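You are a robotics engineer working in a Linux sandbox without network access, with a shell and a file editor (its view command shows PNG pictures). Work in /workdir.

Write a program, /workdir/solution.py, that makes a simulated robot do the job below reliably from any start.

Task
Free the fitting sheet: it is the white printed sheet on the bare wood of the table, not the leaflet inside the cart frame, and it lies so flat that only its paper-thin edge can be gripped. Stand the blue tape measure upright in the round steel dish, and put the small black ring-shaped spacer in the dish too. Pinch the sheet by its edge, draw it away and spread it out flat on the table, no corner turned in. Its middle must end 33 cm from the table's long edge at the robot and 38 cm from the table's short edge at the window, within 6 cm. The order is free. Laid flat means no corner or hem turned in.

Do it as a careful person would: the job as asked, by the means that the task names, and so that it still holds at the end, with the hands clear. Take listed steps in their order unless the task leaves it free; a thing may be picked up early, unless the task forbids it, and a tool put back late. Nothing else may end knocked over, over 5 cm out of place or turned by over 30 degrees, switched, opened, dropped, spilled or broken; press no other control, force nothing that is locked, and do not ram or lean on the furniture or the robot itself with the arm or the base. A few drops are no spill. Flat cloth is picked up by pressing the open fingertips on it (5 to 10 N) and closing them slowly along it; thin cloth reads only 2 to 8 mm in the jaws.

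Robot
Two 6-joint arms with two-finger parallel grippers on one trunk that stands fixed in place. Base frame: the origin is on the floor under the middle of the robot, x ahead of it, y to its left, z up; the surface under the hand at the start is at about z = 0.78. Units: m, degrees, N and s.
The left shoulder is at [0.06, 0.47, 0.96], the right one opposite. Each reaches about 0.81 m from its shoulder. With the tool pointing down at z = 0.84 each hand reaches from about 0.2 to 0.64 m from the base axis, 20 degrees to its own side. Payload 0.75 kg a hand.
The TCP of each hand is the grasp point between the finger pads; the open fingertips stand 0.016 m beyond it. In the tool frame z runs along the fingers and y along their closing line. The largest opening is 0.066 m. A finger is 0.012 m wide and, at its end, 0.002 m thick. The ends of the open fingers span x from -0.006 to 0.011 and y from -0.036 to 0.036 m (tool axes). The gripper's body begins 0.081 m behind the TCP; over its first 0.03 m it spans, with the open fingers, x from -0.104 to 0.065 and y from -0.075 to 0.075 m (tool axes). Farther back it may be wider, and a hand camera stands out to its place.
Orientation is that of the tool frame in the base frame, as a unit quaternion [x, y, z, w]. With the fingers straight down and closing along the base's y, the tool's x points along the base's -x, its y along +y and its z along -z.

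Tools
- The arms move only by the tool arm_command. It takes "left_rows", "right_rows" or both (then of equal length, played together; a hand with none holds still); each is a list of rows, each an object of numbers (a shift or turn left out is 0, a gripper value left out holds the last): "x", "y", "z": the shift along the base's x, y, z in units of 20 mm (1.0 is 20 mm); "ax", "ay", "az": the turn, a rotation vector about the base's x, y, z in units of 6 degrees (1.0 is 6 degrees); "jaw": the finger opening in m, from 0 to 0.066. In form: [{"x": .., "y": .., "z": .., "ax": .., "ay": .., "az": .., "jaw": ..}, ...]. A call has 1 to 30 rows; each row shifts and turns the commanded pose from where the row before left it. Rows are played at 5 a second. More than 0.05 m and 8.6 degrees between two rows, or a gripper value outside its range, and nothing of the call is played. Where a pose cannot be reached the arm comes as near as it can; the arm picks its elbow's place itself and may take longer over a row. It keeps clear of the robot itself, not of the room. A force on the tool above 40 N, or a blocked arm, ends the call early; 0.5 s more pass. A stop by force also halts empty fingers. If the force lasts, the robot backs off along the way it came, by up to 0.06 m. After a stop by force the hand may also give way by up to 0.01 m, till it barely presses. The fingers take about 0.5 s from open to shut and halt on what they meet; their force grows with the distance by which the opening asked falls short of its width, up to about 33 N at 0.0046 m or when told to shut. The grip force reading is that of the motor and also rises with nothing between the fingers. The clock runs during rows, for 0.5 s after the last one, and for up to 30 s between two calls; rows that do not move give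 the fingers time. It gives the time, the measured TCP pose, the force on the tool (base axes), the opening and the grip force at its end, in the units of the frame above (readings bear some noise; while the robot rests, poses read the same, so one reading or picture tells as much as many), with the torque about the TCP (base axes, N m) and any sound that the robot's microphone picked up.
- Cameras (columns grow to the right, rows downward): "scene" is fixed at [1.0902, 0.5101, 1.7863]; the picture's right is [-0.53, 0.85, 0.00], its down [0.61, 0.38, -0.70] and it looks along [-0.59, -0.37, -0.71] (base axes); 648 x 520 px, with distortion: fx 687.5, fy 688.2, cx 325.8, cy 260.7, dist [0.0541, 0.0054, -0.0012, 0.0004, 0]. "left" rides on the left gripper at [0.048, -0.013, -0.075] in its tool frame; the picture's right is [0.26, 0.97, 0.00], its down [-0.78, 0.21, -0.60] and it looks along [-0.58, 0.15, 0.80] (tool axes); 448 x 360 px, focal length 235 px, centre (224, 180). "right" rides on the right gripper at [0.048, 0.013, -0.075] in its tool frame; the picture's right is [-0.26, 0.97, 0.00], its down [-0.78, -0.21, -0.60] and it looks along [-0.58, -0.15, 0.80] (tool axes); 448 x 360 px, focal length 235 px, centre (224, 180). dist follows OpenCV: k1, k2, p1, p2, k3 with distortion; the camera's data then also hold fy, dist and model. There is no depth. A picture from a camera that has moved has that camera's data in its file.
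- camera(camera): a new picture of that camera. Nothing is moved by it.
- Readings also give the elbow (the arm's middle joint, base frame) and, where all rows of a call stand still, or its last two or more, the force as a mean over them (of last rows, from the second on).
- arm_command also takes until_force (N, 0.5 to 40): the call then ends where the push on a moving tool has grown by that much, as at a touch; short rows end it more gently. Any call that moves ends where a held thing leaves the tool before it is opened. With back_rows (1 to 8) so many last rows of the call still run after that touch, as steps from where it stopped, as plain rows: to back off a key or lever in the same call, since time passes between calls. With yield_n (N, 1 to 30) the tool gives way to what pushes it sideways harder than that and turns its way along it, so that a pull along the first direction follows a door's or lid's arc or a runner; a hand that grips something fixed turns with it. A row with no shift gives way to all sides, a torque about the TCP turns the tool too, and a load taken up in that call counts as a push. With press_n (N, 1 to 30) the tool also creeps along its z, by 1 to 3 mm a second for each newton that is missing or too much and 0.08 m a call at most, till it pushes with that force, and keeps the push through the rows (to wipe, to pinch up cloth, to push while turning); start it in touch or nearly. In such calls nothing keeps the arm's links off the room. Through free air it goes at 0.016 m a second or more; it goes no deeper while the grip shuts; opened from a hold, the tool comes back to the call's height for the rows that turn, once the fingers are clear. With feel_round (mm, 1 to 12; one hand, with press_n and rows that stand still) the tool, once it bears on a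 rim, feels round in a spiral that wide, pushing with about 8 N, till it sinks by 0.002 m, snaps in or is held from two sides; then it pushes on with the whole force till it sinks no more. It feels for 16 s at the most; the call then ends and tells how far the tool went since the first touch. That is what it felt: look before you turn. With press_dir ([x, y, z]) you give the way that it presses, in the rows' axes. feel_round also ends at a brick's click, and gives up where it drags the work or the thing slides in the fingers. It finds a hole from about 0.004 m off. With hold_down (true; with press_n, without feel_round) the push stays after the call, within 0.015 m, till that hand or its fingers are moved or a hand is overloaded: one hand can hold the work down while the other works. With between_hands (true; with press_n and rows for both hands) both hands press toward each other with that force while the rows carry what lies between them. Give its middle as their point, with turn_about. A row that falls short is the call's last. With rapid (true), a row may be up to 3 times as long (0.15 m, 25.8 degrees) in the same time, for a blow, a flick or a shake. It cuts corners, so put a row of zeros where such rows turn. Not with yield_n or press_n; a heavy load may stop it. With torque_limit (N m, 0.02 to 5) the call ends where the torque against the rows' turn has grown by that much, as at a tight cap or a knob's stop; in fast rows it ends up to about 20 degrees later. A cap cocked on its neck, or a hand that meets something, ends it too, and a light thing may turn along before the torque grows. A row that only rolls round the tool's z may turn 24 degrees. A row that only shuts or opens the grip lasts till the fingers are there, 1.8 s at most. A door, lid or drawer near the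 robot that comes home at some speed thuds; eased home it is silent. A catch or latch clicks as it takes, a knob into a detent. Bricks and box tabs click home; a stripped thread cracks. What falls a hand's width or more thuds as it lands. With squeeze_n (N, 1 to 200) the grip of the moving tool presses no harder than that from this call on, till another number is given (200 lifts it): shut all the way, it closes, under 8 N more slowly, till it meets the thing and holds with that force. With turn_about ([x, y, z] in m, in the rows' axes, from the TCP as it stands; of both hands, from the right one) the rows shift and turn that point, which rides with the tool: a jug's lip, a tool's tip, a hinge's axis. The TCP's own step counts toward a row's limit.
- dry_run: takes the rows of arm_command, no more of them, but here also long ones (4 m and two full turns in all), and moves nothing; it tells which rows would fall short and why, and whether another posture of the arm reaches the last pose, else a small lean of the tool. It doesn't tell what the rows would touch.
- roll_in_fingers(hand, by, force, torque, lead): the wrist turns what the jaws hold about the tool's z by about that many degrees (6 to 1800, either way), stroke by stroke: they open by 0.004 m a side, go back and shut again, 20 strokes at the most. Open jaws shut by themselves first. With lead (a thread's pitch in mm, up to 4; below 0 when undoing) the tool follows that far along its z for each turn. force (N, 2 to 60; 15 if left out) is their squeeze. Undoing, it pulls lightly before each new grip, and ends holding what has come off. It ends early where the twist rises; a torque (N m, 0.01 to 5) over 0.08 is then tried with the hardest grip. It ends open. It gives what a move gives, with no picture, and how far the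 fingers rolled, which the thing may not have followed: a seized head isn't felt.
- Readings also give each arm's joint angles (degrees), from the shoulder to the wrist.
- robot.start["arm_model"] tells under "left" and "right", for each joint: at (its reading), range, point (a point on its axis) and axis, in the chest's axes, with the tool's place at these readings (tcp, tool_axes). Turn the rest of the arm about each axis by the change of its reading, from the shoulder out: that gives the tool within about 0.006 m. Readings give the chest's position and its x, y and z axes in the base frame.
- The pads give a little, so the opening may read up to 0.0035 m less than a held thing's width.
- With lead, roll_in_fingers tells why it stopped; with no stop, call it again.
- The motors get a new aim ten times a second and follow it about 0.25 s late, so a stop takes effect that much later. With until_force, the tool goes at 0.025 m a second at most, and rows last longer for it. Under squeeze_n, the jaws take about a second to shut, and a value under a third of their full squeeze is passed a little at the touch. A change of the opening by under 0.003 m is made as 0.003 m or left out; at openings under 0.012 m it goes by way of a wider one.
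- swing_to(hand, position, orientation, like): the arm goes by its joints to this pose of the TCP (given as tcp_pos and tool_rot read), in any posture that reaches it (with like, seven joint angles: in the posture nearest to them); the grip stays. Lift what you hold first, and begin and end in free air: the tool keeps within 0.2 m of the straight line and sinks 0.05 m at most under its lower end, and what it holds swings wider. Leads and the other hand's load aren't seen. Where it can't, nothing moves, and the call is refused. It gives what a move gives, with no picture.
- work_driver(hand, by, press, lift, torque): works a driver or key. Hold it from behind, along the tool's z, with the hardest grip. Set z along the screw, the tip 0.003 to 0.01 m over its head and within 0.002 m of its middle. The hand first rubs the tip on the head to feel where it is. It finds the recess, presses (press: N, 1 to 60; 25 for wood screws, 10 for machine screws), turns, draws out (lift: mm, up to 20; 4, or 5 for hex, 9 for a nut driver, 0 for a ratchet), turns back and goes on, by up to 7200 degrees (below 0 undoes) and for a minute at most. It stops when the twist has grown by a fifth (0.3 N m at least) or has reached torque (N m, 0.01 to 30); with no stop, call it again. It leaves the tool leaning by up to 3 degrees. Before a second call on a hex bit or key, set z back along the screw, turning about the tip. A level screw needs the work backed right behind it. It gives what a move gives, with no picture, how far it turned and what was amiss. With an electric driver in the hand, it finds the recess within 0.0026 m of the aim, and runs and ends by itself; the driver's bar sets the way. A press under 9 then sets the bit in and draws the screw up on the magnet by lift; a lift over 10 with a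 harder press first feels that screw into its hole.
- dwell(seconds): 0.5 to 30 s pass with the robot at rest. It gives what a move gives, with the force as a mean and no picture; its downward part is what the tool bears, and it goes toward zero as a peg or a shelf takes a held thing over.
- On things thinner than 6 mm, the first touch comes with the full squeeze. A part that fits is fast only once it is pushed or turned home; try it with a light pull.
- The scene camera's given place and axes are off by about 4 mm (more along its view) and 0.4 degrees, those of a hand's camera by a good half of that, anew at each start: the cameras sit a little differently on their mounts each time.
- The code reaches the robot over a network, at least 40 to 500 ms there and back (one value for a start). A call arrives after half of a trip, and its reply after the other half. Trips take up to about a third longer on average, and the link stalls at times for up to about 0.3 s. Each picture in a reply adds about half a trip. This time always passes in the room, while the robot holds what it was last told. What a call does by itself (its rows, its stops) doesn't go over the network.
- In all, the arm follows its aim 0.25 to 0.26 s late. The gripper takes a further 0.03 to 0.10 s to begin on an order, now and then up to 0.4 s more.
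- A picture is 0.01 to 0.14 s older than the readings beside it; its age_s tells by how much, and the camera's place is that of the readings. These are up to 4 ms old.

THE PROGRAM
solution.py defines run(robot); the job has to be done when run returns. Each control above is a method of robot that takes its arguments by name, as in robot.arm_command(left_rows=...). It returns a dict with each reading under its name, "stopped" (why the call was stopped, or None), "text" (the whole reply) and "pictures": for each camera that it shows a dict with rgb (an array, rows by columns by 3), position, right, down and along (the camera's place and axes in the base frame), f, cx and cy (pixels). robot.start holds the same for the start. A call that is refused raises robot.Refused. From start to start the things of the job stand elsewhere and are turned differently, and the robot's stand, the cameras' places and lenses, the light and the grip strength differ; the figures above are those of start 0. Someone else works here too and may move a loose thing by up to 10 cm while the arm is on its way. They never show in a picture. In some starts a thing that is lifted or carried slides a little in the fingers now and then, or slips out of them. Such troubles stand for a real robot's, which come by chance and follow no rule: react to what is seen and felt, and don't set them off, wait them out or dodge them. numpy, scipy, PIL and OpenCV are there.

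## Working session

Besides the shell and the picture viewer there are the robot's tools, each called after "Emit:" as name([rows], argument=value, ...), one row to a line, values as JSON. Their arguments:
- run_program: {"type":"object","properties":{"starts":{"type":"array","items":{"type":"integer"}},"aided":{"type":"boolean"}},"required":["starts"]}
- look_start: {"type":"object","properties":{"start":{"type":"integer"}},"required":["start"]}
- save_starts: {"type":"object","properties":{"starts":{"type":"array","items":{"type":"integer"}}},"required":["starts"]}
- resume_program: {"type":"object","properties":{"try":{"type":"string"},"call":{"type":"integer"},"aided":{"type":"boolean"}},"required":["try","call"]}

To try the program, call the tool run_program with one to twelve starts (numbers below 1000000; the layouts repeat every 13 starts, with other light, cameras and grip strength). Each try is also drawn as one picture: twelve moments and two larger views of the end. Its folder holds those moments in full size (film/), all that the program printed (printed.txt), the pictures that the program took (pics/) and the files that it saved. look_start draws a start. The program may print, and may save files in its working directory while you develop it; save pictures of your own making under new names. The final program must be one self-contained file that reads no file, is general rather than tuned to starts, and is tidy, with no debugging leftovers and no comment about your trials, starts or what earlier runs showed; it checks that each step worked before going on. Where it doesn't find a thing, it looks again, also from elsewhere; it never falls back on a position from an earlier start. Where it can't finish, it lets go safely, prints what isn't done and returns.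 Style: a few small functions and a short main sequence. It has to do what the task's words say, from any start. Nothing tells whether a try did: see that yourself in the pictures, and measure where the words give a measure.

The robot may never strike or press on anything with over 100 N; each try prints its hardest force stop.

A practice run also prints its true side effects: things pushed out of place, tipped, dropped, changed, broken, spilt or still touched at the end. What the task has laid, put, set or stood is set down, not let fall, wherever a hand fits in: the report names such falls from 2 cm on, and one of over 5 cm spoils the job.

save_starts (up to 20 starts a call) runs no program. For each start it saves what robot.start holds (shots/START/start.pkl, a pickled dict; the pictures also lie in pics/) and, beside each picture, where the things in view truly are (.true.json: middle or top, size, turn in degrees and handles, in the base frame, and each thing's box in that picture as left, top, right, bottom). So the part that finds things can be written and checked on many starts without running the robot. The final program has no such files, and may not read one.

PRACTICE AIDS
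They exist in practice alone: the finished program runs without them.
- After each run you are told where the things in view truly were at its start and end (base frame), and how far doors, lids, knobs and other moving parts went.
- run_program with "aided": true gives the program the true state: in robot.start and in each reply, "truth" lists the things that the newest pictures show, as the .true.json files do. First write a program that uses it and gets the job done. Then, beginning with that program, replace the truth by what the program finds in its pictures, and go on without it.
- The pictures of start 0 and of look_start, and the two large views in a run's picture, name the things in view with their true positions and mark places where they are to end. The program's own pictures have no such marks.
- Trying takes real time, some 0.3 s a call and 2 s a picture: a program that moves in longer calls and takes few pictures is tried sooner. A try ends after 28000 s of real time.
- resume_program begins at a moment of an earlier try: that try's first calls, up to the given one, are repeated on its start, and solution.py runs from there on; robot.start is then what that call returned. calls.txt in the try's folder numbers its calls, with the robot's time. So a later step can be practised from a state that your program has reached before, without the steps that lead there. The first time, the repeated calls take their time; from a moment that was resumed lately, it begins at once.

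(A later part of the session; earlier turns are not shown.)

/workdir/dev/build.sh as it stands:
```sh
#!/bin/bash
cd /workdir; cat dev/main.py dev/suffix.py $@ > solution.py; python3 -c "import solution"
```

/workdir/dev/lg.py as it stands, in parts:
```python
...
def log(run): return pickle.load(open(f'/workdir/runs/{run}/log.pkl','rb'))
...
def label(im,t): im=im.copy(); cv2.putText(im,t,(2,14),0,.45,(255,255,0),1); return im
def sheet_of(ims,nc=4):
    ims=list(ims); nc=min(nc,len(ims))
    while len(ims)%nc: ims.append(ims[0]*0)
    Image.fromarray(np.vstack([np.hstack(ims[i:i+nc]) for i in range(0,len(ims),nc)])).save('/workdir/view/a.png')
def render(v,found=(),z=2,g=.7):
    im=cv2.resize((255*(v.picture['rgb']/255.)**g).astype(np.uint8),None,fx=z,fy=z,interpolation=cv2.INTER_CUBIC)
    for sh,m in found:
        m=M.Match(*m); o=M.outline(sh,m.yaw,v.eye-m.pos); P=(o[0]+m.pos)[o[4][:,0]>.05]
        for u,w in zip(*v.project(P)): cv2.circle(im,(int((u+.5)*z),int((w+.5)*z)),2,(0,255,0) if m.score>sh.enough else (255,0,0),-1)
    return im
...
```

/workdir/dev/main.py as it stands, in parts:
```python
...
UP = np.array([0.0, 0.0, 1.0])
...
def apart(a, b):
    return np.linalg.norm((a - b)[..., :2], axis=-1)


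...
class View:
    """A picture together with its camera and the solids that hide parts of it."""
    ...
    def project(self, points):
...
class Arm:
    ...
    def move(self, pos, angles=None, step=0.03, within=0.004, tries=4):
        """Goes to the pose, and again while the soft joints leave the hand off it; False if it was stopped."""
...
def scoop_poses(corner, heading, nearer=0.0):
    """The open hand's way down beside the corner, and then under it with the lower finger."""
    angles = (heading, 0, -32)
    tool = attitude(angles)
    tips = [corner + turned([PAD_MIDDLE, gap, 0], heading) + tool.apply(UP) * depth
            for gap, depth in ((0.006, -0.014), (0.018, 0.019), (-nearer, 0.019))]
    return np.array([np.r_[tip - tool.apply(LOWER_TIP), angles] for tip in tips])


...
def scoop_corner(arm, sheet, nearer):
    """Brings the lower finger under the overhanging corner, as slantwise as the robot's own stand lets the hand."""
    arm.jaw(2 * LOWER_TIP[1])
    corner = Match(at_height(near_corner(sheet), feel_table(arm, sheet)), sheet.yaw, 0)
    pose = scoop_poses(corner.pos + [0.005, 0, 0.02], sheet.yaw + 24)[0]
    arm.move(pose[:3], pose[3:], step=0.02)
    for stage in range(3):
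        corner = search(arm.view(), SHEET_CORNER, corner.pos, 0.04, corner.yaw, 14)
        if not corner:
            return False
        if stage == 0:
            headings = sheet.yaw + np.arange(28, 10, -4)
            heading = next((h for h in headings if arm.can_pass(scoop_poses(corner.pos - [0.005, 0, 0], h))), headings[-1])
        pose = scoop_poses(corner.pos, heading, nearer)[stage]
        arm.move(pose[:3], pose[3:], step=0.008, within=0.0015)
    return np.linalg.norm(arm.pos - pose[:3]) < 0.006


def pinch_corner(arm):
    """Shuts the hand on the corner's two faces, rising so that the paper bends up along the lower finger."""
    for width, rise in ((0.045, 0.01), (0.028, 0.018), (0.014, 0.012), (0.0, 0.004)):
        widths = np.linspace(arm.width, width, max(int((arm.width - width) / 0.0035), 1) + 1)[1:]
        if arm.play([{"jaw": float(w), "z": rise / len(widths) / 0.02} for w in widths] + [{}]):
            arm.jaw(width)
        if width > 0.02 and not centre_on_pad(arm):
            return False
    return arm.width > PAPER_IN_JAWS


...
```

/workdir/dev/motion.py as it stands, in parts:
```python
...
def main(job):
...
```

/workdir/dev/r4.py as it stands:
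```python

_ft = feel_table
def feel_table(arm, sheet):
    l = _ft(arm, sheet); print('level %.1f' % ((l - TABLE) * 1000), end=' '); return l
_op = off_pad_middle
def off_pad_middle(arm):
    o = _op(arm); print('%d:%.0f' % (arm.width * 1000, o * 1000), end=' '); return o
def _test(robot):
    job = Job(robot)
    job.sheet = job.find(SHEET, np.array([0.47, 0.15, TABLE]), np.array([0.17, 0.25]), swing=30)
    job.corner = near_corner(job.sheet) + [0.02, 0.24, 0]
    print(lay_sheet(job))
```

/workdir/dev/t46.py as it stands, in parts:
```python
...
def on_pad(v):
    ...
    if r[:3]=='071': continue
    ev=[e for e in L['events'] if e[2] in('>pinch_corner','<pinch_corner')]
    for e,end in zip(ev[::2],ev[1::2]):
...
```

Emit:
resume_program(try="087_start3005", call=187, aided=true)

```text
start 3005: the program ran to its end; ended at 304 s after 56 calls; force stops 0; side effects: none; picture: runs/089_start3005/film.png
truly, at the start (base frame, m): tape measure middle [0.375, 0.137, 0.814], turned -13.0 degrees; parts dish top [0.38, -0.14, 0.802], turned 90.0 degrees; wheel spacer middle [0.517, 0.082, 0.791], turned 149.0 degrees; wheel fitting sheet middle [0.415, 0.135, 0.78], its own corners [[0.533, 0.001, 0.78], [0.513, 0.284, 0.78], [0.297, 0.269, 0.78], [0.317, -0.014, 0.78]], 100% lying open; assembly table right end top [0.61, 0.14, 0.78], turned 90.0 degrees; steel parts dish middle [0.38, -0.14, 0.809], turned 90.0 degrees; lock nut middle [0.513, -0.218, 0.849], turned 90.0 degrees; tow handle middle [0.762, 0.4, 0.793], turned 90.0 degrees
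truly, at the end (base frame, m): tape measure middle [0.402, -0.142, 0.836], turned -84.0 degrees; wheel spacer middle [0.349, -0.141, 0.813], turned 74.0 degrees; wheel fitting sheet middle [0.585, 0.156, 0.78], its own corners [[0.705, 0.024, 0.78], [0.681, 0.307, 0.78], [0.466, 0.289, 0.78], [0.49, 0.006, 0.78]], 100% lying open; assembly table right end top [0.61, 0.14, 0.78], turned 90.0 degrees; steel parts dish middle [0.38, -0.14, 0.809], turned 90.0 degrees; lock nut middle [0.513, -0.218, 0.849], turned 90.0 degrees
level 6.7 44:0 28:0 True
sur+ bri+ sco+ pin+ dra lie+ stops 0
```

Emit:
resume_program(try="087_start3007", call=182, aided=true)

```text
start 3007: the program ran to its end; ended at 274 s after 62 calls; force stops 0; side effects: none; picture: runs/090_start3007/film.png
truly, at the start (base frame, m): tape measure middle [0.485, 0.204, 0.814], turned 78.0 degrees; parts dish top [0.38, -0.09, 0.802], turned 90.0 degrees; wheel spacer middle [0.473, 0.061, 0.791], turned 145.0 degrees; wheel fitting sheet middle [0.415, 0.185, 0.78], its own corners [[0.533, 0.051, 0.78], [0.513, 0.334, 0.78], [0.297, 0.319, 0.78], [0.317, 0.036, 0.78]], 100% lying open; assembly table right end top [0.61, 0.19, 0.78], turned 90.0 degrees; steel parts dish middle [0.38, -0.09, 0.809], turned 90.0 degrees; lock nut middle [0.512, -0.168, 0.849], turned 90.0 degrees
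truly, at the end (base frame, m): tape measure middle [0.393, -0.087, 0.836], turned 90.0 degrees; wheel spacer middle [0.351, -0.087, 0.813], turned 78.0 degrees; wheel fitting sheet middle [0.581, 0.192, 0.78], its own corners [[0.7, 0.058, 0.78], [0.679, 0.342, 0.78], [0.463, 0.326, 0.78], [0.484, 0.043, 0.78]], 100% lying open; assembly table right end top [0.61, 0.19, 0.78], turned 90.0 degrees; steel parts dish middle [0.38, -0.09, 0.809], turned 90.0 degrees; lock nut middle [0.512, -0.168, 0.849], turned 90.0 degrees
level 4.2 44:-6 44:-0 27:-4 27:0 True
sur+ bri+ sco+ pin+ dra lie+ stops 0
```

Emit:
resume_program(try="087_start3002", call=188, aided=true)

```text
start 3002: the program ran to its end; ended at 285 s after 68 calls; force stops 0; side effects: none; picture: runs/091_start3002/film.png
truly, at the start (base frame, m): tape measure middle [0.423, 0.082, 0.814], turned -57.0 degrees; parts dish top [0.38, -0.14, 0.802], turned 90.0 degrees; wheel spacer middle [0.459, 0.16, 0.791], turned 158.0 degrees; wheel fitting sheet middle [0.415, 0.135, 0.78], its own corners [[0.533, 0.001, 0.78], [0.513, 0.284, 0.78], [0.297, 0.269, 0.78], [0.317, -0.014, 0.78]], 100% lying open; assembly table right end top [0.61, 0.14, 0.78], turned 90.0 degrees; steel parts dish middle [0.38, -0.14, 0.809], turned 90.0 degrees; lock nut middle [0.513, -0.218, 0.849], turned 90.0 degrees
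truly, at the end (base frame, m): tape measure middle [0.392, -0.127, 0.836], turned -89.0 degrees; wheel spacer middle [0.336, -0.131, 0.813], turned 69.0 degrees; wheel fitting sheet middle [0.578, 0.155, 0.78], its own corners [[0.692, 0.017, 0.78], [0.681, 0.301, 0.78], [0.465, 0.292, 0.78], [0.476, 0.009, 0.78]], 100% lying open; assembly table right end top [0.61, 0.14, 0.78], turned 90.0 degrees; steel parts dish middle [0.376, -0.14, 0.809], turned 87.0 degrees; lock nut middle [0.513, -0.218, 0.849], turned 90.0 degrees; lock nut middle [0.333, -0.542, 0.849], turned 90.0 degrees
level 0.1 45:-3 45:-2 27:-6 27:-8 27:-8 True
sur+ bri+ sco+ pin+ dra lie+ stops 0
```

```bash
cd /workdir && cat > dev/pv2.py <<'E'
import sys; sys.path.insert(0,'/workdir/dev')
from lg import *
from t46 import on_pad
ims=[]
for a in sys.argv[1:]:
    r,k=a.split(':'); L=log(r)
    S=[e[0] for e in L['events'] if e[2]=='>scoop_corner']; E=[e[0] for e in L['events'] if e[2]=='<pinch_corner']
    s=S[int(k)]; e=min(x for x in E if x>s); seen=set(); V=[]
    for i,v in enumerate(L['views']):
        if s<v['call']<=e and v['call'] not in seen: seen.add(v['call']); V.append(v)
    V=V[2:8]
    for v in V:
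        vw=M.View(v['picture']); im=render(vw,g=.45); rd=v['rd']; q=M.Rotation.from_quat(rd['left_tool_rot']); w=rd['left_grip_width']
        for x,z in ((.005,.016),(.005,.006),(.005,-.004),(.005,-.014),(-.001,.016),(.011,.016),(-.001,-.004),(.011,-.004)):
            u,vv=vw.project(np.array(rd['left_tcp_pos'])+q.apply([x,w/2,z])); cv2.circle(im,(int(2*u),int(2*vv)),2,(0,255,0),-1)
        c=np.array(v['truth']['wheel fitting sheet']['own_corners'])[2] if v['truth'] else np.zeros(3)
        ims.append(label(im[130:430,380:680],f"{on_pad(v)} C{(c*1000).round().astype(int).tolist()}"))
        print(a,v['call'],np.round(rd['left_tcp_pos'],3),c,v['truth'].get('wheel fitting sheet',{}).get('centre'))
    ims+=[ims[0]*0]*(6-len(V))
sheet_of(ims,6)
E
python3 dev/pv2.py 088_start3001:0 088_start3001:1 088_start3001:2 089_start3005:0 091_start3002:0
```

```text
088_start3001:0 29 [0.247 0.267 0.8  ] [0.237 0.284 0.778] [0.355, 0.15, 0.78]
088_start3001:0 33 [0.264 0.256 0.802] [0.236 0.278 0.784] [0.357, 0.147, 0.78]
088_start3001:0 35 [0.263 0.253 0.802] [0.235 0.276 0.785] [0.357, 0.146, 0.78]
088_start3001:0 37 [0.262 0.25  0.804] [0.233 0.273 0.786] [0.357, 0.145, 0.78]
088_start3001:0 40 [0.256 0.249 0.82 ] [0.233 0.259 0.806] [0.359, 0.139, 0.781]
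088_start3001:0 42 [0.26  0.253 0.821] [0.233 0.259 0.803] [0.36, 0.139, 0.781]
088_start3001:1 115 [0.246 0.268 0.798] [0.237 0.285 0.778] [0.356, 0.152, 0.78]
088_start3001:1 121 [0.265 0.251 0.804] [0.234 0.269 0.778] [0.36, 0.143, 0.78]
088_start3001:1 123 [0.264 0.247 0.806] [0.232 0.265 0.779] [0.36, 0.141, 0.78]
088_start3001:1 125 [0.258 0.244 0.806] [0.231 0.264 0.781] [0.36, 0.141, 0.78]
088_start3001:1 128 [0.251 0.245 0.823] [0.232 0.253 0.806] [0.362, 0.136, 0.781]
088_start3001:2 194 [0.254 0.272 0.8  ] [0.241 0.287 0.779] [0.358, 0.153, 0.78]
088_start3001:2 198 [0.275 0.254 0.801] [0.24  0.278 0.788] [0.36, 0.148, 0.78]
088_start3001:2 200 [0.273 0.25  0.804] [0.238 0.274 0.79 ] [0.361, 0.146, 0.78]
088_start3001:2 202 [0.269 0.247 0.804] [0.234 0.271 0.789] [0.36, 0.145, 0.78]
088_start3001:2 205 [0.26  0.248 0.82 ] [0.235 0.256 0.806] [0.363, 0.138, 0.781]
088_start3001:2 207 [0.264 0.25  0.82 ] [0.235 0.256 0.804] [0.363, 0.138, 0.781]
089_start3005:0 27 [0.259 0.284 0.8  ] [0.242 0.29  0.779] [0.357, 0.153, 0.78]
089_start3005:0 30 [0.272 0.271 0.802] [0.245 0.282 0.783] [0.361, 0.147, 0.78]
089_start3005:0 32 [0.271 0.271 0.821] [0.249 0.275 0.808] [0.363, 0.144, 0.781]
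091_start3002:0 29 [0.236 0.271 0.793] [0.235 0.277 0.778] [0.358, 0.148, 0.78]
091_start3002:0 35 [0.239 0.253 0.8  ] [0.235 0.273 0.795] [0.359, 0.147, 0.781]
091_start3002:0 37 [0.241 0.254 0.8  ] [0.235 0.273 0.795] [0.359, 0.147, 0.781]
091_start3002:0 39 [0.24  0.256 0.816] [0.239 0.268 0.814] [0.36, 0.146, 0.782]
091_start3002:0 41 [0.247 0.258 0.818] [0.244 0.268 0.817] [0.361, 0.145, 0.782]
091_start3002:0 43 [0.252 0.258 0.82 ] [0.25  0.268 0.82 ] [0.363, 0.144, 0.782]
```

View /workdir/view/a.png

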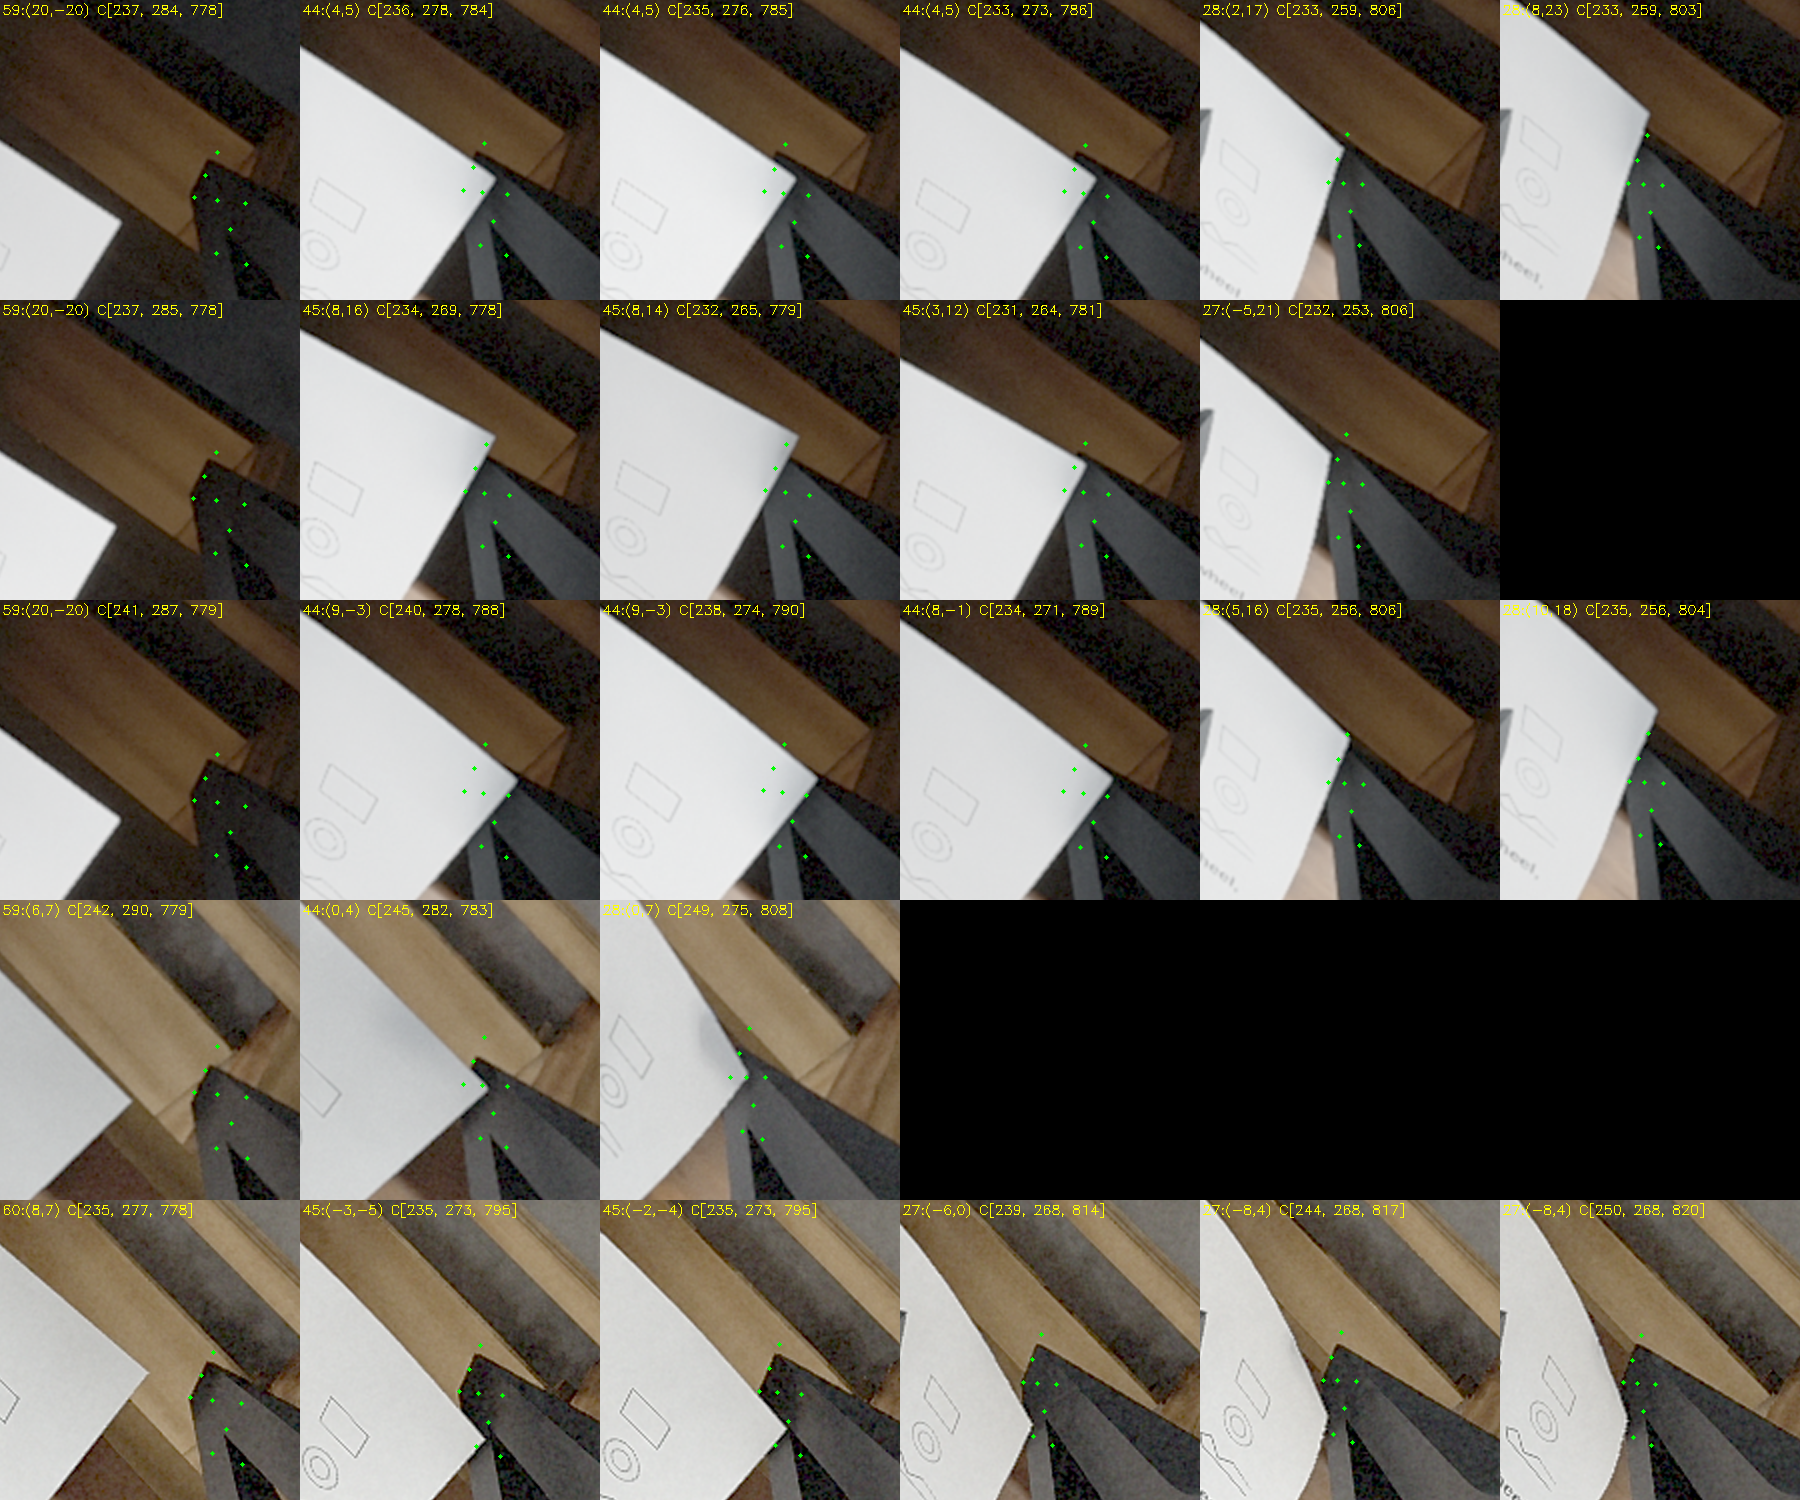

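```bash
cd /workdir && python3 - <<'E'
s=open('dev/main.py').read()
def rep(a,b):
    global s
    assert s.count(a)==1,a
    s=s.replace(a,b)
rep('''((0.006, -0.014), (0.018, 0.019), (-nearer, 0.019))]''','''((0.006, -0.014), (0.018, 0.02), (0.006, 0.02), (-nearer, 0.02))]''')
rep('''    for stage in range(3):
''','''    for stage in range(4):
''')
rep('''    for width, rise in ((0.045, 0.01), (0.028, 0.018), (0.014, 0.012), (0.0, 0.004)):
''','''    arm.move(arm.pos + UP * 0.004, step=0.002, within=0.0015)  # takes up the joints' friction
    for width, rise in ((0.045, 0.008), (0.028, 0.017), (0.014, 0.012), (0.0, 0.004)):
''')
open('dev/main.py','w').write(s)
E
cat > dev/t48.py <<'E'
import sys,os,glob; sys.path.insert(0,'/workdir/dev')
from lg import *
from t46 import on_pad
for r in sys.argv[1:]:
    r=r.replace('runs/',''); L=log(r)
    ev=[e for e in L['events'] if e[2] in('>pinch_corner','<pinch_corner')]
    C={c['n']:c for c in L['calls']}
    for e,end in zip(ev[::2],ev[1::2]):
        V=[v for v in L['views'] if e[0]<v['call']<=end[0] and not v['hiding']]
        c0=C[e[0]]; t0=c0['truth']['wheel fitting sheet']; z0=c0['rd']['left_tcp_pos'][2]
        def tr(rd,t):
            s=' h%.0f'%((rd['left_tcp_pos'][2]-z0)*1000)
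            if t: s+=' z%.0f p%.0f'%((t['own_corners'][2][2]-.78)*1000,M.apart(np.array(t['centre']),np.array(t0['centre']))*1000)
            return s
        print(r[:3],r[9:].rjust(5),'OK' if end[3] else 'p-',' | '.join(on_pad(v)+tr(v['rd'],v['truth'].get('wheel fitting sheet')) for v in V),'w',end[5])
E
dev/build.sh dev/r4.py
```

```text
(no output)
```

Emit:
resume_program(try="087_start3001", call=159, aided=true)

```text
start 3001: the program ran to its end; ended at 513 s after 265 calls; force stops 0; side effects: none; picture: runs/092_start3001/film.png
truly, at the start (base frame, m): tape measure middle [0.435, 0.221, 0.814], turned 177.0 degrees; parts dish top [0.38, -0.14, 0.802], turned 90.0 degrees; wheel spacer middle [0.332, 0.072, 0.791], turned 63.0 degrees; wheel fitting sheet middle [0.415, 0.135, 0.78], its own corners [[0.533, 0.001, 0.78], [0.513, 0.284, 0.78], [0.297, 0.269, 0.78], [0.317, -0.014, 0.78]], 100% lying open; assembly table right end top [0.61, 0.14, 0.78], turned 90.0 degrees; steel parts dish middle [0.38, -0.14, 0.809], turned 90.0 degrees; lock nut middle [0.513, -0.218, 0.849], turned 90.0 degrees
truly, at the end (base frame, m): tape measure middle [0.395, -0.136, 0.836], turned 91.0 degrees; wheel spacer middle [0.354, -0.135, 0.813], turned 0.0 degrees; wheel fitting sheet middle [0.576, 0.151, 0.78], its own corners [[0.66, -0.007, 0.78], [0.705, 0.274, 0.78], [0.492, 0.308, 0.78], [0.447, 0.027, 0.78]], 100% lying open; assembly table right end top [0.61, 0.14, 0.78], turned 90.0 degrees; steel parts dish middle [0.38, -0.14, 0.809], turned 90.0 degrees; lock nut middle [0.513, -0.218, 0.849], turned 90.0 degrees
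level 6.7 44:12 44:12 44:12 28:14 level 6.9 45:12 45:12 45:12 27:19 level 6.2 45:-14 level 6.5 44:10 44:10 44:7 28:-11 28:-13 28:4 True
sur+ bri+ sco+ pin- sur+ sli sur+ sli sur+ bri+ sco+ pin- sur+ bri+ sco+ pin- sur+ sli sur+ bri+ sco+ pin+ dra lie+ stops 0
```

Emit:
resume_program(try="087_start3005", call=187, aided=true)

```text
start 3005: the program ran to its end; ended at 321 s after 73 calls; force stops 0; side effects: none; picture: runs/093_start3005/film.png
truly, at the start (base frame, m): tape measure middle [0.375, 0.137, 0.814], turned -13.0 degrees; parts dish top [0.38, -0.14, 0.802], turned 90.0 degrees; wheel spacer middle [0.517, 0.082, 0.791], turned 149.0 degrees; wheel fitting sheet middle [0.415, 0.135, 0.78], its own corners [[0.533, 0.001, 0.78], [0.513, 0.284, 0.78], [0.297, 0.269, 0.78], [0.317, -0.014, 0.78]], 100% lying open; assembly table right end top [0.61, 0.14, 0.78], turned 90.0 degrees; steel parts dish middle [0.38, -0.14, 0.809], turned 90.0 degrees; lock nut middle [0.513, -0.218, 0.849], turned 90.0 degrees; tow handle middle [0.762, 0.4, 0.793], turned 90.0 degrees
truly, at the end (base frame, m): tape measure middle [0.402, -0.142, 0.836], turned -84.0 degrees; wheel spacer middle [0.349, -0.141, 0.813], turned 74.0 degrees; wheel fitting sheet middle [0.585, 0.155, 0.78], its own corners [[0.706, 0.024, 0.78], [0.679, 0.307, 0.78], [0.464, 0.286, 0.78], [0.491, 0.003, 0.78]], 100% lying open; assembly table right end top [0.61, 0.14, 0.78], turned 90.0 degrees; steel parts dish middle [0.38, -0.14, 0.809], turned 90.0 degrees; lock nut middle [0.513, -0.218, 0.849], turned 90.0 degrees
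level 6.8 44:5 44:5 44:5 28:-1 True
sur+ bri+ sco+ pin+ dra lie+ stops 0
```

Emit:
resume_program(try="087_start3007", call=182, aided=true)

```text
start 3007: the program ran to its end; ended at 282 s after 72 calls; force stops 0; side effects: none; picture: runs/094_start3007/film.png
truly, at the start (base frame, m): tape measure middle [0.485, 0.204, 0.814], turned 78.0 degrees; parts dish top [0.38, -0.09, 0.802], turned 90.0 degrees; wheel spacer middle [0.473, 0.061, 0.791], turned 145.0 degrees; wheel fitting sheet middle [0.415, 0.185, 0.78], its own corners [[0.533, 0.051, 0.78], [0.513, 0.334, 0.78], [0.297, 0.319, 0.78], [0.317, 0.036, 0.78]], 100% lying open; assembly table right end top [0.61, 0.19, 0.78], turned 90.0 degrees; steel parts dish middle [0.38, -0.09, 0.809], turned 90.0 degrees; lock nut middle [0.512, -0.168, 0.849], turned 90.0 degrees
truly, at the end (base frame, m): tape measure middle [0.393, -0.087, 0.836], turned 90.0 degrees; wheel spacer middle [0.351, -0.087, 0.813], turned 78.0 degrees; wheel fitting sheet middle [0.58, 0.193, 0.78], its own corners [[0.695, 0.057, 0.78], [0.68, 0.341, 0.78], [0.464, 0.33, 0.78], [0.479, 0.046, 0.78]], 100% lying open; assembly table right end top [0.61, 0.19, 0.78], turned 90.0 degrees; steel parts dish middle [0.38, -0.09, 0.809], turned 90.0 degrees; lock nut middle [0.512, -0.168, 0.849], turned 90.0 degrees
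level 4.2 44:-7 44:-4 44:2 27:-3 27:-0 True
sur+ bri+ sco+ pin+ dra lie+ stops 0
```

Emit:
resume_program(try="087_start3002", call=188, aided=true)

```text
start 3002: the program ran to its end; ended at 291 s after 74 calls; force stops 0; side effects: none; picture: runs/095_start3002/film.png
truly, at the start (base frame, m): tape measure middle [0.423, 0.082, 0.814], turned -57.0 degrees; parts dish top [0.38, -0.14, 0.802], turned 90.0 degrees; wheel spacer middle [0.459, 0.16, 0.791], turned 158.0 degrees; wheel fitting sheet middle [0.415, 0.135, 0.78], its own corners [[0.533, 0.001, 0.78], [0.513, 0.284, 0.78], [0.297, 0.269, 0.78], [0.317, -0.014, 0.78]], 100% lying open; assembly table right end top [0.61, 0.14, 0.78], turned 90.0 degrees; steel parts dish middle [0.38, -0.14, 0.809], turned 90.0 degrees; lock nut middle [0.513, -0.218, 0.849], turned 90.0 degrees
truly, at the end (base frame, m): tape measure middle [0.392, -0.127, 0.836], turned -89.0 degrees; wheel spacer middle [0.336, -0.131, 0.813], turned 69.0 degrees; wheel fitting sheet middle [0.581, 0.158, 0.78], its own corners [[0.703, 0.028, 0.78], [0.674, 0.31, 0.78], [0.459, 0.288, 0.78], [0.488, 0.006, 0.78]], 100% lying open; assembly table right end top [0.61, 0.14, 0.78], turned 90.0 degrees; steel parts dish middle [0.376, -0.14, 0.809], turned 87.0 degrees; lock nut middle [0.513, -0.218, 0.849], turned 90.0 degrees; lock nut middle [0.333, -0.542, 0.849], turned 90.0 degrees
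level 0.1 45:1 27:-5 27:-6 27:-5 True
sur+ bri+ sco+ pin+ dra lie+ stops 0
```

```bash
cd /workdir && python3 dev/t48.py runs/08[89]_* runs/09?_*
```

```text
088  3001 p- 44:(4,5) h2 z4 p4 | 44:(4,5) h3 z5 p4 | 44:(4,5) h4 z6 p5 | 28:(2,17) h20 z26 p12 | 28:(8,23) h21 z23 p12 | 28:(12,27) h23 z25 p13 w 0.0
088  3001 p- 45:(8,16) h6 z-2 p7 | 45:(8,14) h8 z-1 p9 | 45:(3,12) h8 z1 p9 | 27:(-5,21) h24 z26 p14 w 0.0277
088  3001 OK 44:(9,-3) h2 z8 p2 | 44:(9,-3) h5 z10 p4 | 44:(8,-1) h5 z9 p5 | 28:(5,16) h21 z26 p13 | 28:(10,18) h21 z24 p13 | 28:(14,18) h23 z25 p14 w 0.0015
089  3005 OK 44:(0,4) h2 z3 p6 | 28:(0,7) h21 z28 p9 w 0.0014
090  3007 OK 44:(-6,-1) h5 z15 p1 | 44:(-0,0) h7 z17 p1 | 27:(-4,6) h23 z32 p1 | 27:(-0,8) h24 z33 p1 w 0.0016
091  3002 OK 45:(-3,-5) h7 z15 p1 | 45:(-2,-4) h7 z15 p1 | 27:(-6,0) h23 z34 p3 | 27:(-8,4) h25 z37 p4 | 27:(-8,4) h27 z40 p6 w 0.0015
092  3001 p- 44:(9,27) h11 z-2 p14 | 44:(6,21) h13 z1 p14 | 44:(1,21) h13 z1 p14 | 28:(14,6) h27 z-2 p18 w 0.0285
092  3001 p- 45:(12,-20) h13 z-1 p17 | 45:(8,26) h14 z-1 p17 | 45:(2,24) h14 z-1 p17 | 27:(19,-8) h30 z-1 p17 w 0.0277
092  3001 p- 45:(-13,-20) h12 z31 p4 w 0.0452
092  3001 OK 44:(10,4) h13 z11 p8 | 44:(10,5) h15 z12 p9 | 44:(7,8) h15 z11 p9 | 28:(-3,19) h30 z33 p14 | 28:(4,25) h29 z29 p14 | 28:(11,26) h30 z27 p14 w 0.0015
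093  3005 OK 44:(5,-1) h12 z18 p4 | 44:(5,-2) h14 z20 p5 | 44:(5,-1) h14 z20 p7 | 28:(-1,12) h29 z36 p10 w 0.0014
094  3007 OK 44:(-7,2) h14 z23 p1 | 44:(-4,6) h14 z21 p1 | 44:(2,5) h16 z23 p1 | 27:(-4,12) h28 z35 p1 | 27:(-1,14) h29 z36 p1 w 0.0016
095  3002 OK 45:(1,-7) h11 z20 p1 | 27:(-5,-1) h26 z38 p3 | 27:(-6,6) h27 z40 p3 | 27:(-5,5) h30 z43 p6 w 0.0015
```

```bash
cd /workdir && sed -i 's/V=V\[2:8\]/V=V[1:7]/' dev/pv2.py && python3 dev/pv2.py 092_start3001:0 092_start3001:1 092_start3001:3 093_start3005:0 094_start3007:0 095_start3002:0; grep -E "SHEET_CORNER|scoop" runs/092_start3001/events.txt | head -8;  grep -E "SHEET_CORNER|scoop" runs/094_start3007/events.txt | head -8
```

```text
092_start3001:0 23 [0.241 0.271 0.829] [0.237 0.284 0.778] [0.355, 0.151, 0.78]
092_start3001:0 27 [0.248 0.267 0.798] [0.237 0.284 0.778] [0.355, 0.151, 0.78]
092_start3001:0 31 [0.266 0.26  0.799] [0.237 0.284 0.778] [0.355, 0.151, 0.78]
092_start3001:0 38 [0.265 0.247 0.81 ] [0.234 0.259 0.778] [0.363, 0.136, 0.78]
092_start3001:0 40 [0.262 0.244 0.812] [0.233 0.258 0.781] [0.363, 0.136, 0.78]
092_start3001:0 42 [0.256 0.241 0.812] [0.232 0.257 0.781] [0.362, 0.135, 0.78]
092_start3001:1 108 [0.242 0.271 0.827] [0.238 0.284 0.778] [0.357, 0.151, 0.78]
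092_start3001:1 112 [0.249 0.266 0.799] [0.238 0.284 0.778] [0.357, 0.151, 0.78]
092_start3001:1 114 [0.264 0.258 0.799] [0.238 0.284 0.778] [0.357, 0.151, 0.78]
092_start3001:1 121 [0.269 0.244 0.812] [0.237 0.254 0.779] [0.368, 0.133, 0.78]
092_start3001:1 123 [0.266 0.242 0.814] [0.237 0.254 0.779] [0.368, 0.133, 0.78]
092_start3001:1 125 [0.26  0.24  0.813] [0.237 0.254 0.779] [0.368, 0.133, 0.78]
092_start3001:3 217 [0.249 0.276 0.828] [0.244 0.289 0.779] [0.363, 0.157, 0.78]
092_start3001:3 220 [0.257 0.272 0.798] [0.244 0.289 0.779] [0.363, 0.157, 0.78]
092_start3001:3 223 [0.274 0.265 0.799] [0.244 0.289 0.779] [0.363, 0.157, 0.78]
092_start3001:3 229 [0.278 0.254 0.812] [0.243 0.274 0.791] [0.368, 0.148, 0.781]
092_start3001:3 231 [0.276 0.252 0.813] [0.241 0.271 0.792] [0.368, 0.147, 0.781]
092_start3001:3 233 [0.271 0.248 0.813] [0.237 0.267 0.791] [0.367, 0.146, 0.781]
093_start3005:0 24 [0.249 0.288 0.826] [0.243 0.29  0.779] [0.357, 0.153, 0.78]
093_start3005:0 27 [0.26  0.283 0.799] [0.243 0.29  0.779] [0.357, 0.153, 0.78]
093_start3005:0 32 [0.273 0.276 0.798] [0.243 0.29  0.779] [0.357, 0.153, 0.78]
093_start3005:0 42 [0.278 0.266 0.813] [0.246 0.277 0.798] [0.362, 0.145, 0.781]
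093_start3005:0 44 [0.276 0.262 0.815] [0.244 0.273 0.8  ] [0.363, 0.144, 0.781]
093_start3005:0 46 [0.274 0.259 0.816] [0.242 0.27  0.8  ] [0.362, 0.142, 0.781]
094_start3007:0 26 [0.255 0.338 0.823] [0.24  0.331 0.779] [0.357, 0.196, 0.78]
094_start3007:0 29 [0.258 0.34  0.797] [0.24  0.331 0.779] [0.357, 0.196, 0.78]
094_start3007:0 34 [0.254 0.331 0.797] [0.24  0.331 0.779] [0.357, 0.196, 0.78]
094_start3007:0 41 [0.257 0.323 0.812] [0.243 0.323 0.803] [0.359, 0.192, 0.781]
094_start3007:0 43 [0.259 0.326 0.812] [0.243 0.323 0.801] [0.359, 0.192, 0.781]
094_start3007:0 45 [0.265 0.328 0.814] [0.244 0.323 0.803] [0.359, 0.192, 0.781]
095_start3002:0 26 [0.241 0.275 0.821] [0.238 0.276 0.779] [0.361, 0.146, 0.78]
095_start3002:0 30 [0.24  0.27  0.792] [0.238 0.276 0.779] [0.361, 0.146, 0.78]
095_start3002:0 34 [0.242 0.259 0.791] [0.238 0.276 0.779] [0.361, 0.146, 0.78]
095_start3002:0 43 [0.249 0.252 0.804] [0.24 0.27 0.8 ] [0.362, 0.144, 0.781]
095_start3002:0 45 [0.247 0.252 0.819] [0.244 0.264 0.818] [0.363, 0.143, 0.782]
095_start3002:0 47 [0.252 0.255 0.821] [0.247 0.263 0.82 ] [0.363, 0.143, 0.782]
6 196 see 2 SHEET_CORNER [0.241, 0.264] 14 0.87 
6 196 >scoop_corner left
18 215 see 3 SHEET_CORNER [0.235, 0.272] 15 0.92 
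23 217 see 4 SHEET_CORNER [0.238, 0.274] 16 0.91 
27 220 see 5 SHEET_CORNER [0.251, 0.277] 15 0.9 
31 224 see 6 SHEET_CORNER [0.25, 0.272] 17 0.89 
32 225 <scoop_corner True [0.266, 0.248, 0.798] 0.0597
55 252 see 17 SHEET_CORNER [0.233, 0.234] 21 0.86 
6 215 see 2 SHEET_CORNER [0.245, 0.28] 1 0.9 
6 215 >scoop_corner left
20 237 see 3 SHEET_CORNER [0.252, 0.338] 7 0.84 
26 241 see 4 SHEET_CORNER [0.247, 0.345] 6 0.93 
29 243 see 5 SHEET_CORNER [0.239, 0.347] 7 0.92 
34 247 see 6 SHEET_CORNER [0.238, 0.345] 7 0.89 
35 248 <scoop_corner True [0.257, 0.323, 0.798] 0.0602
69 281 see 23 SHEET_CORNER [0.466, 0.323] 2 0.84 
```

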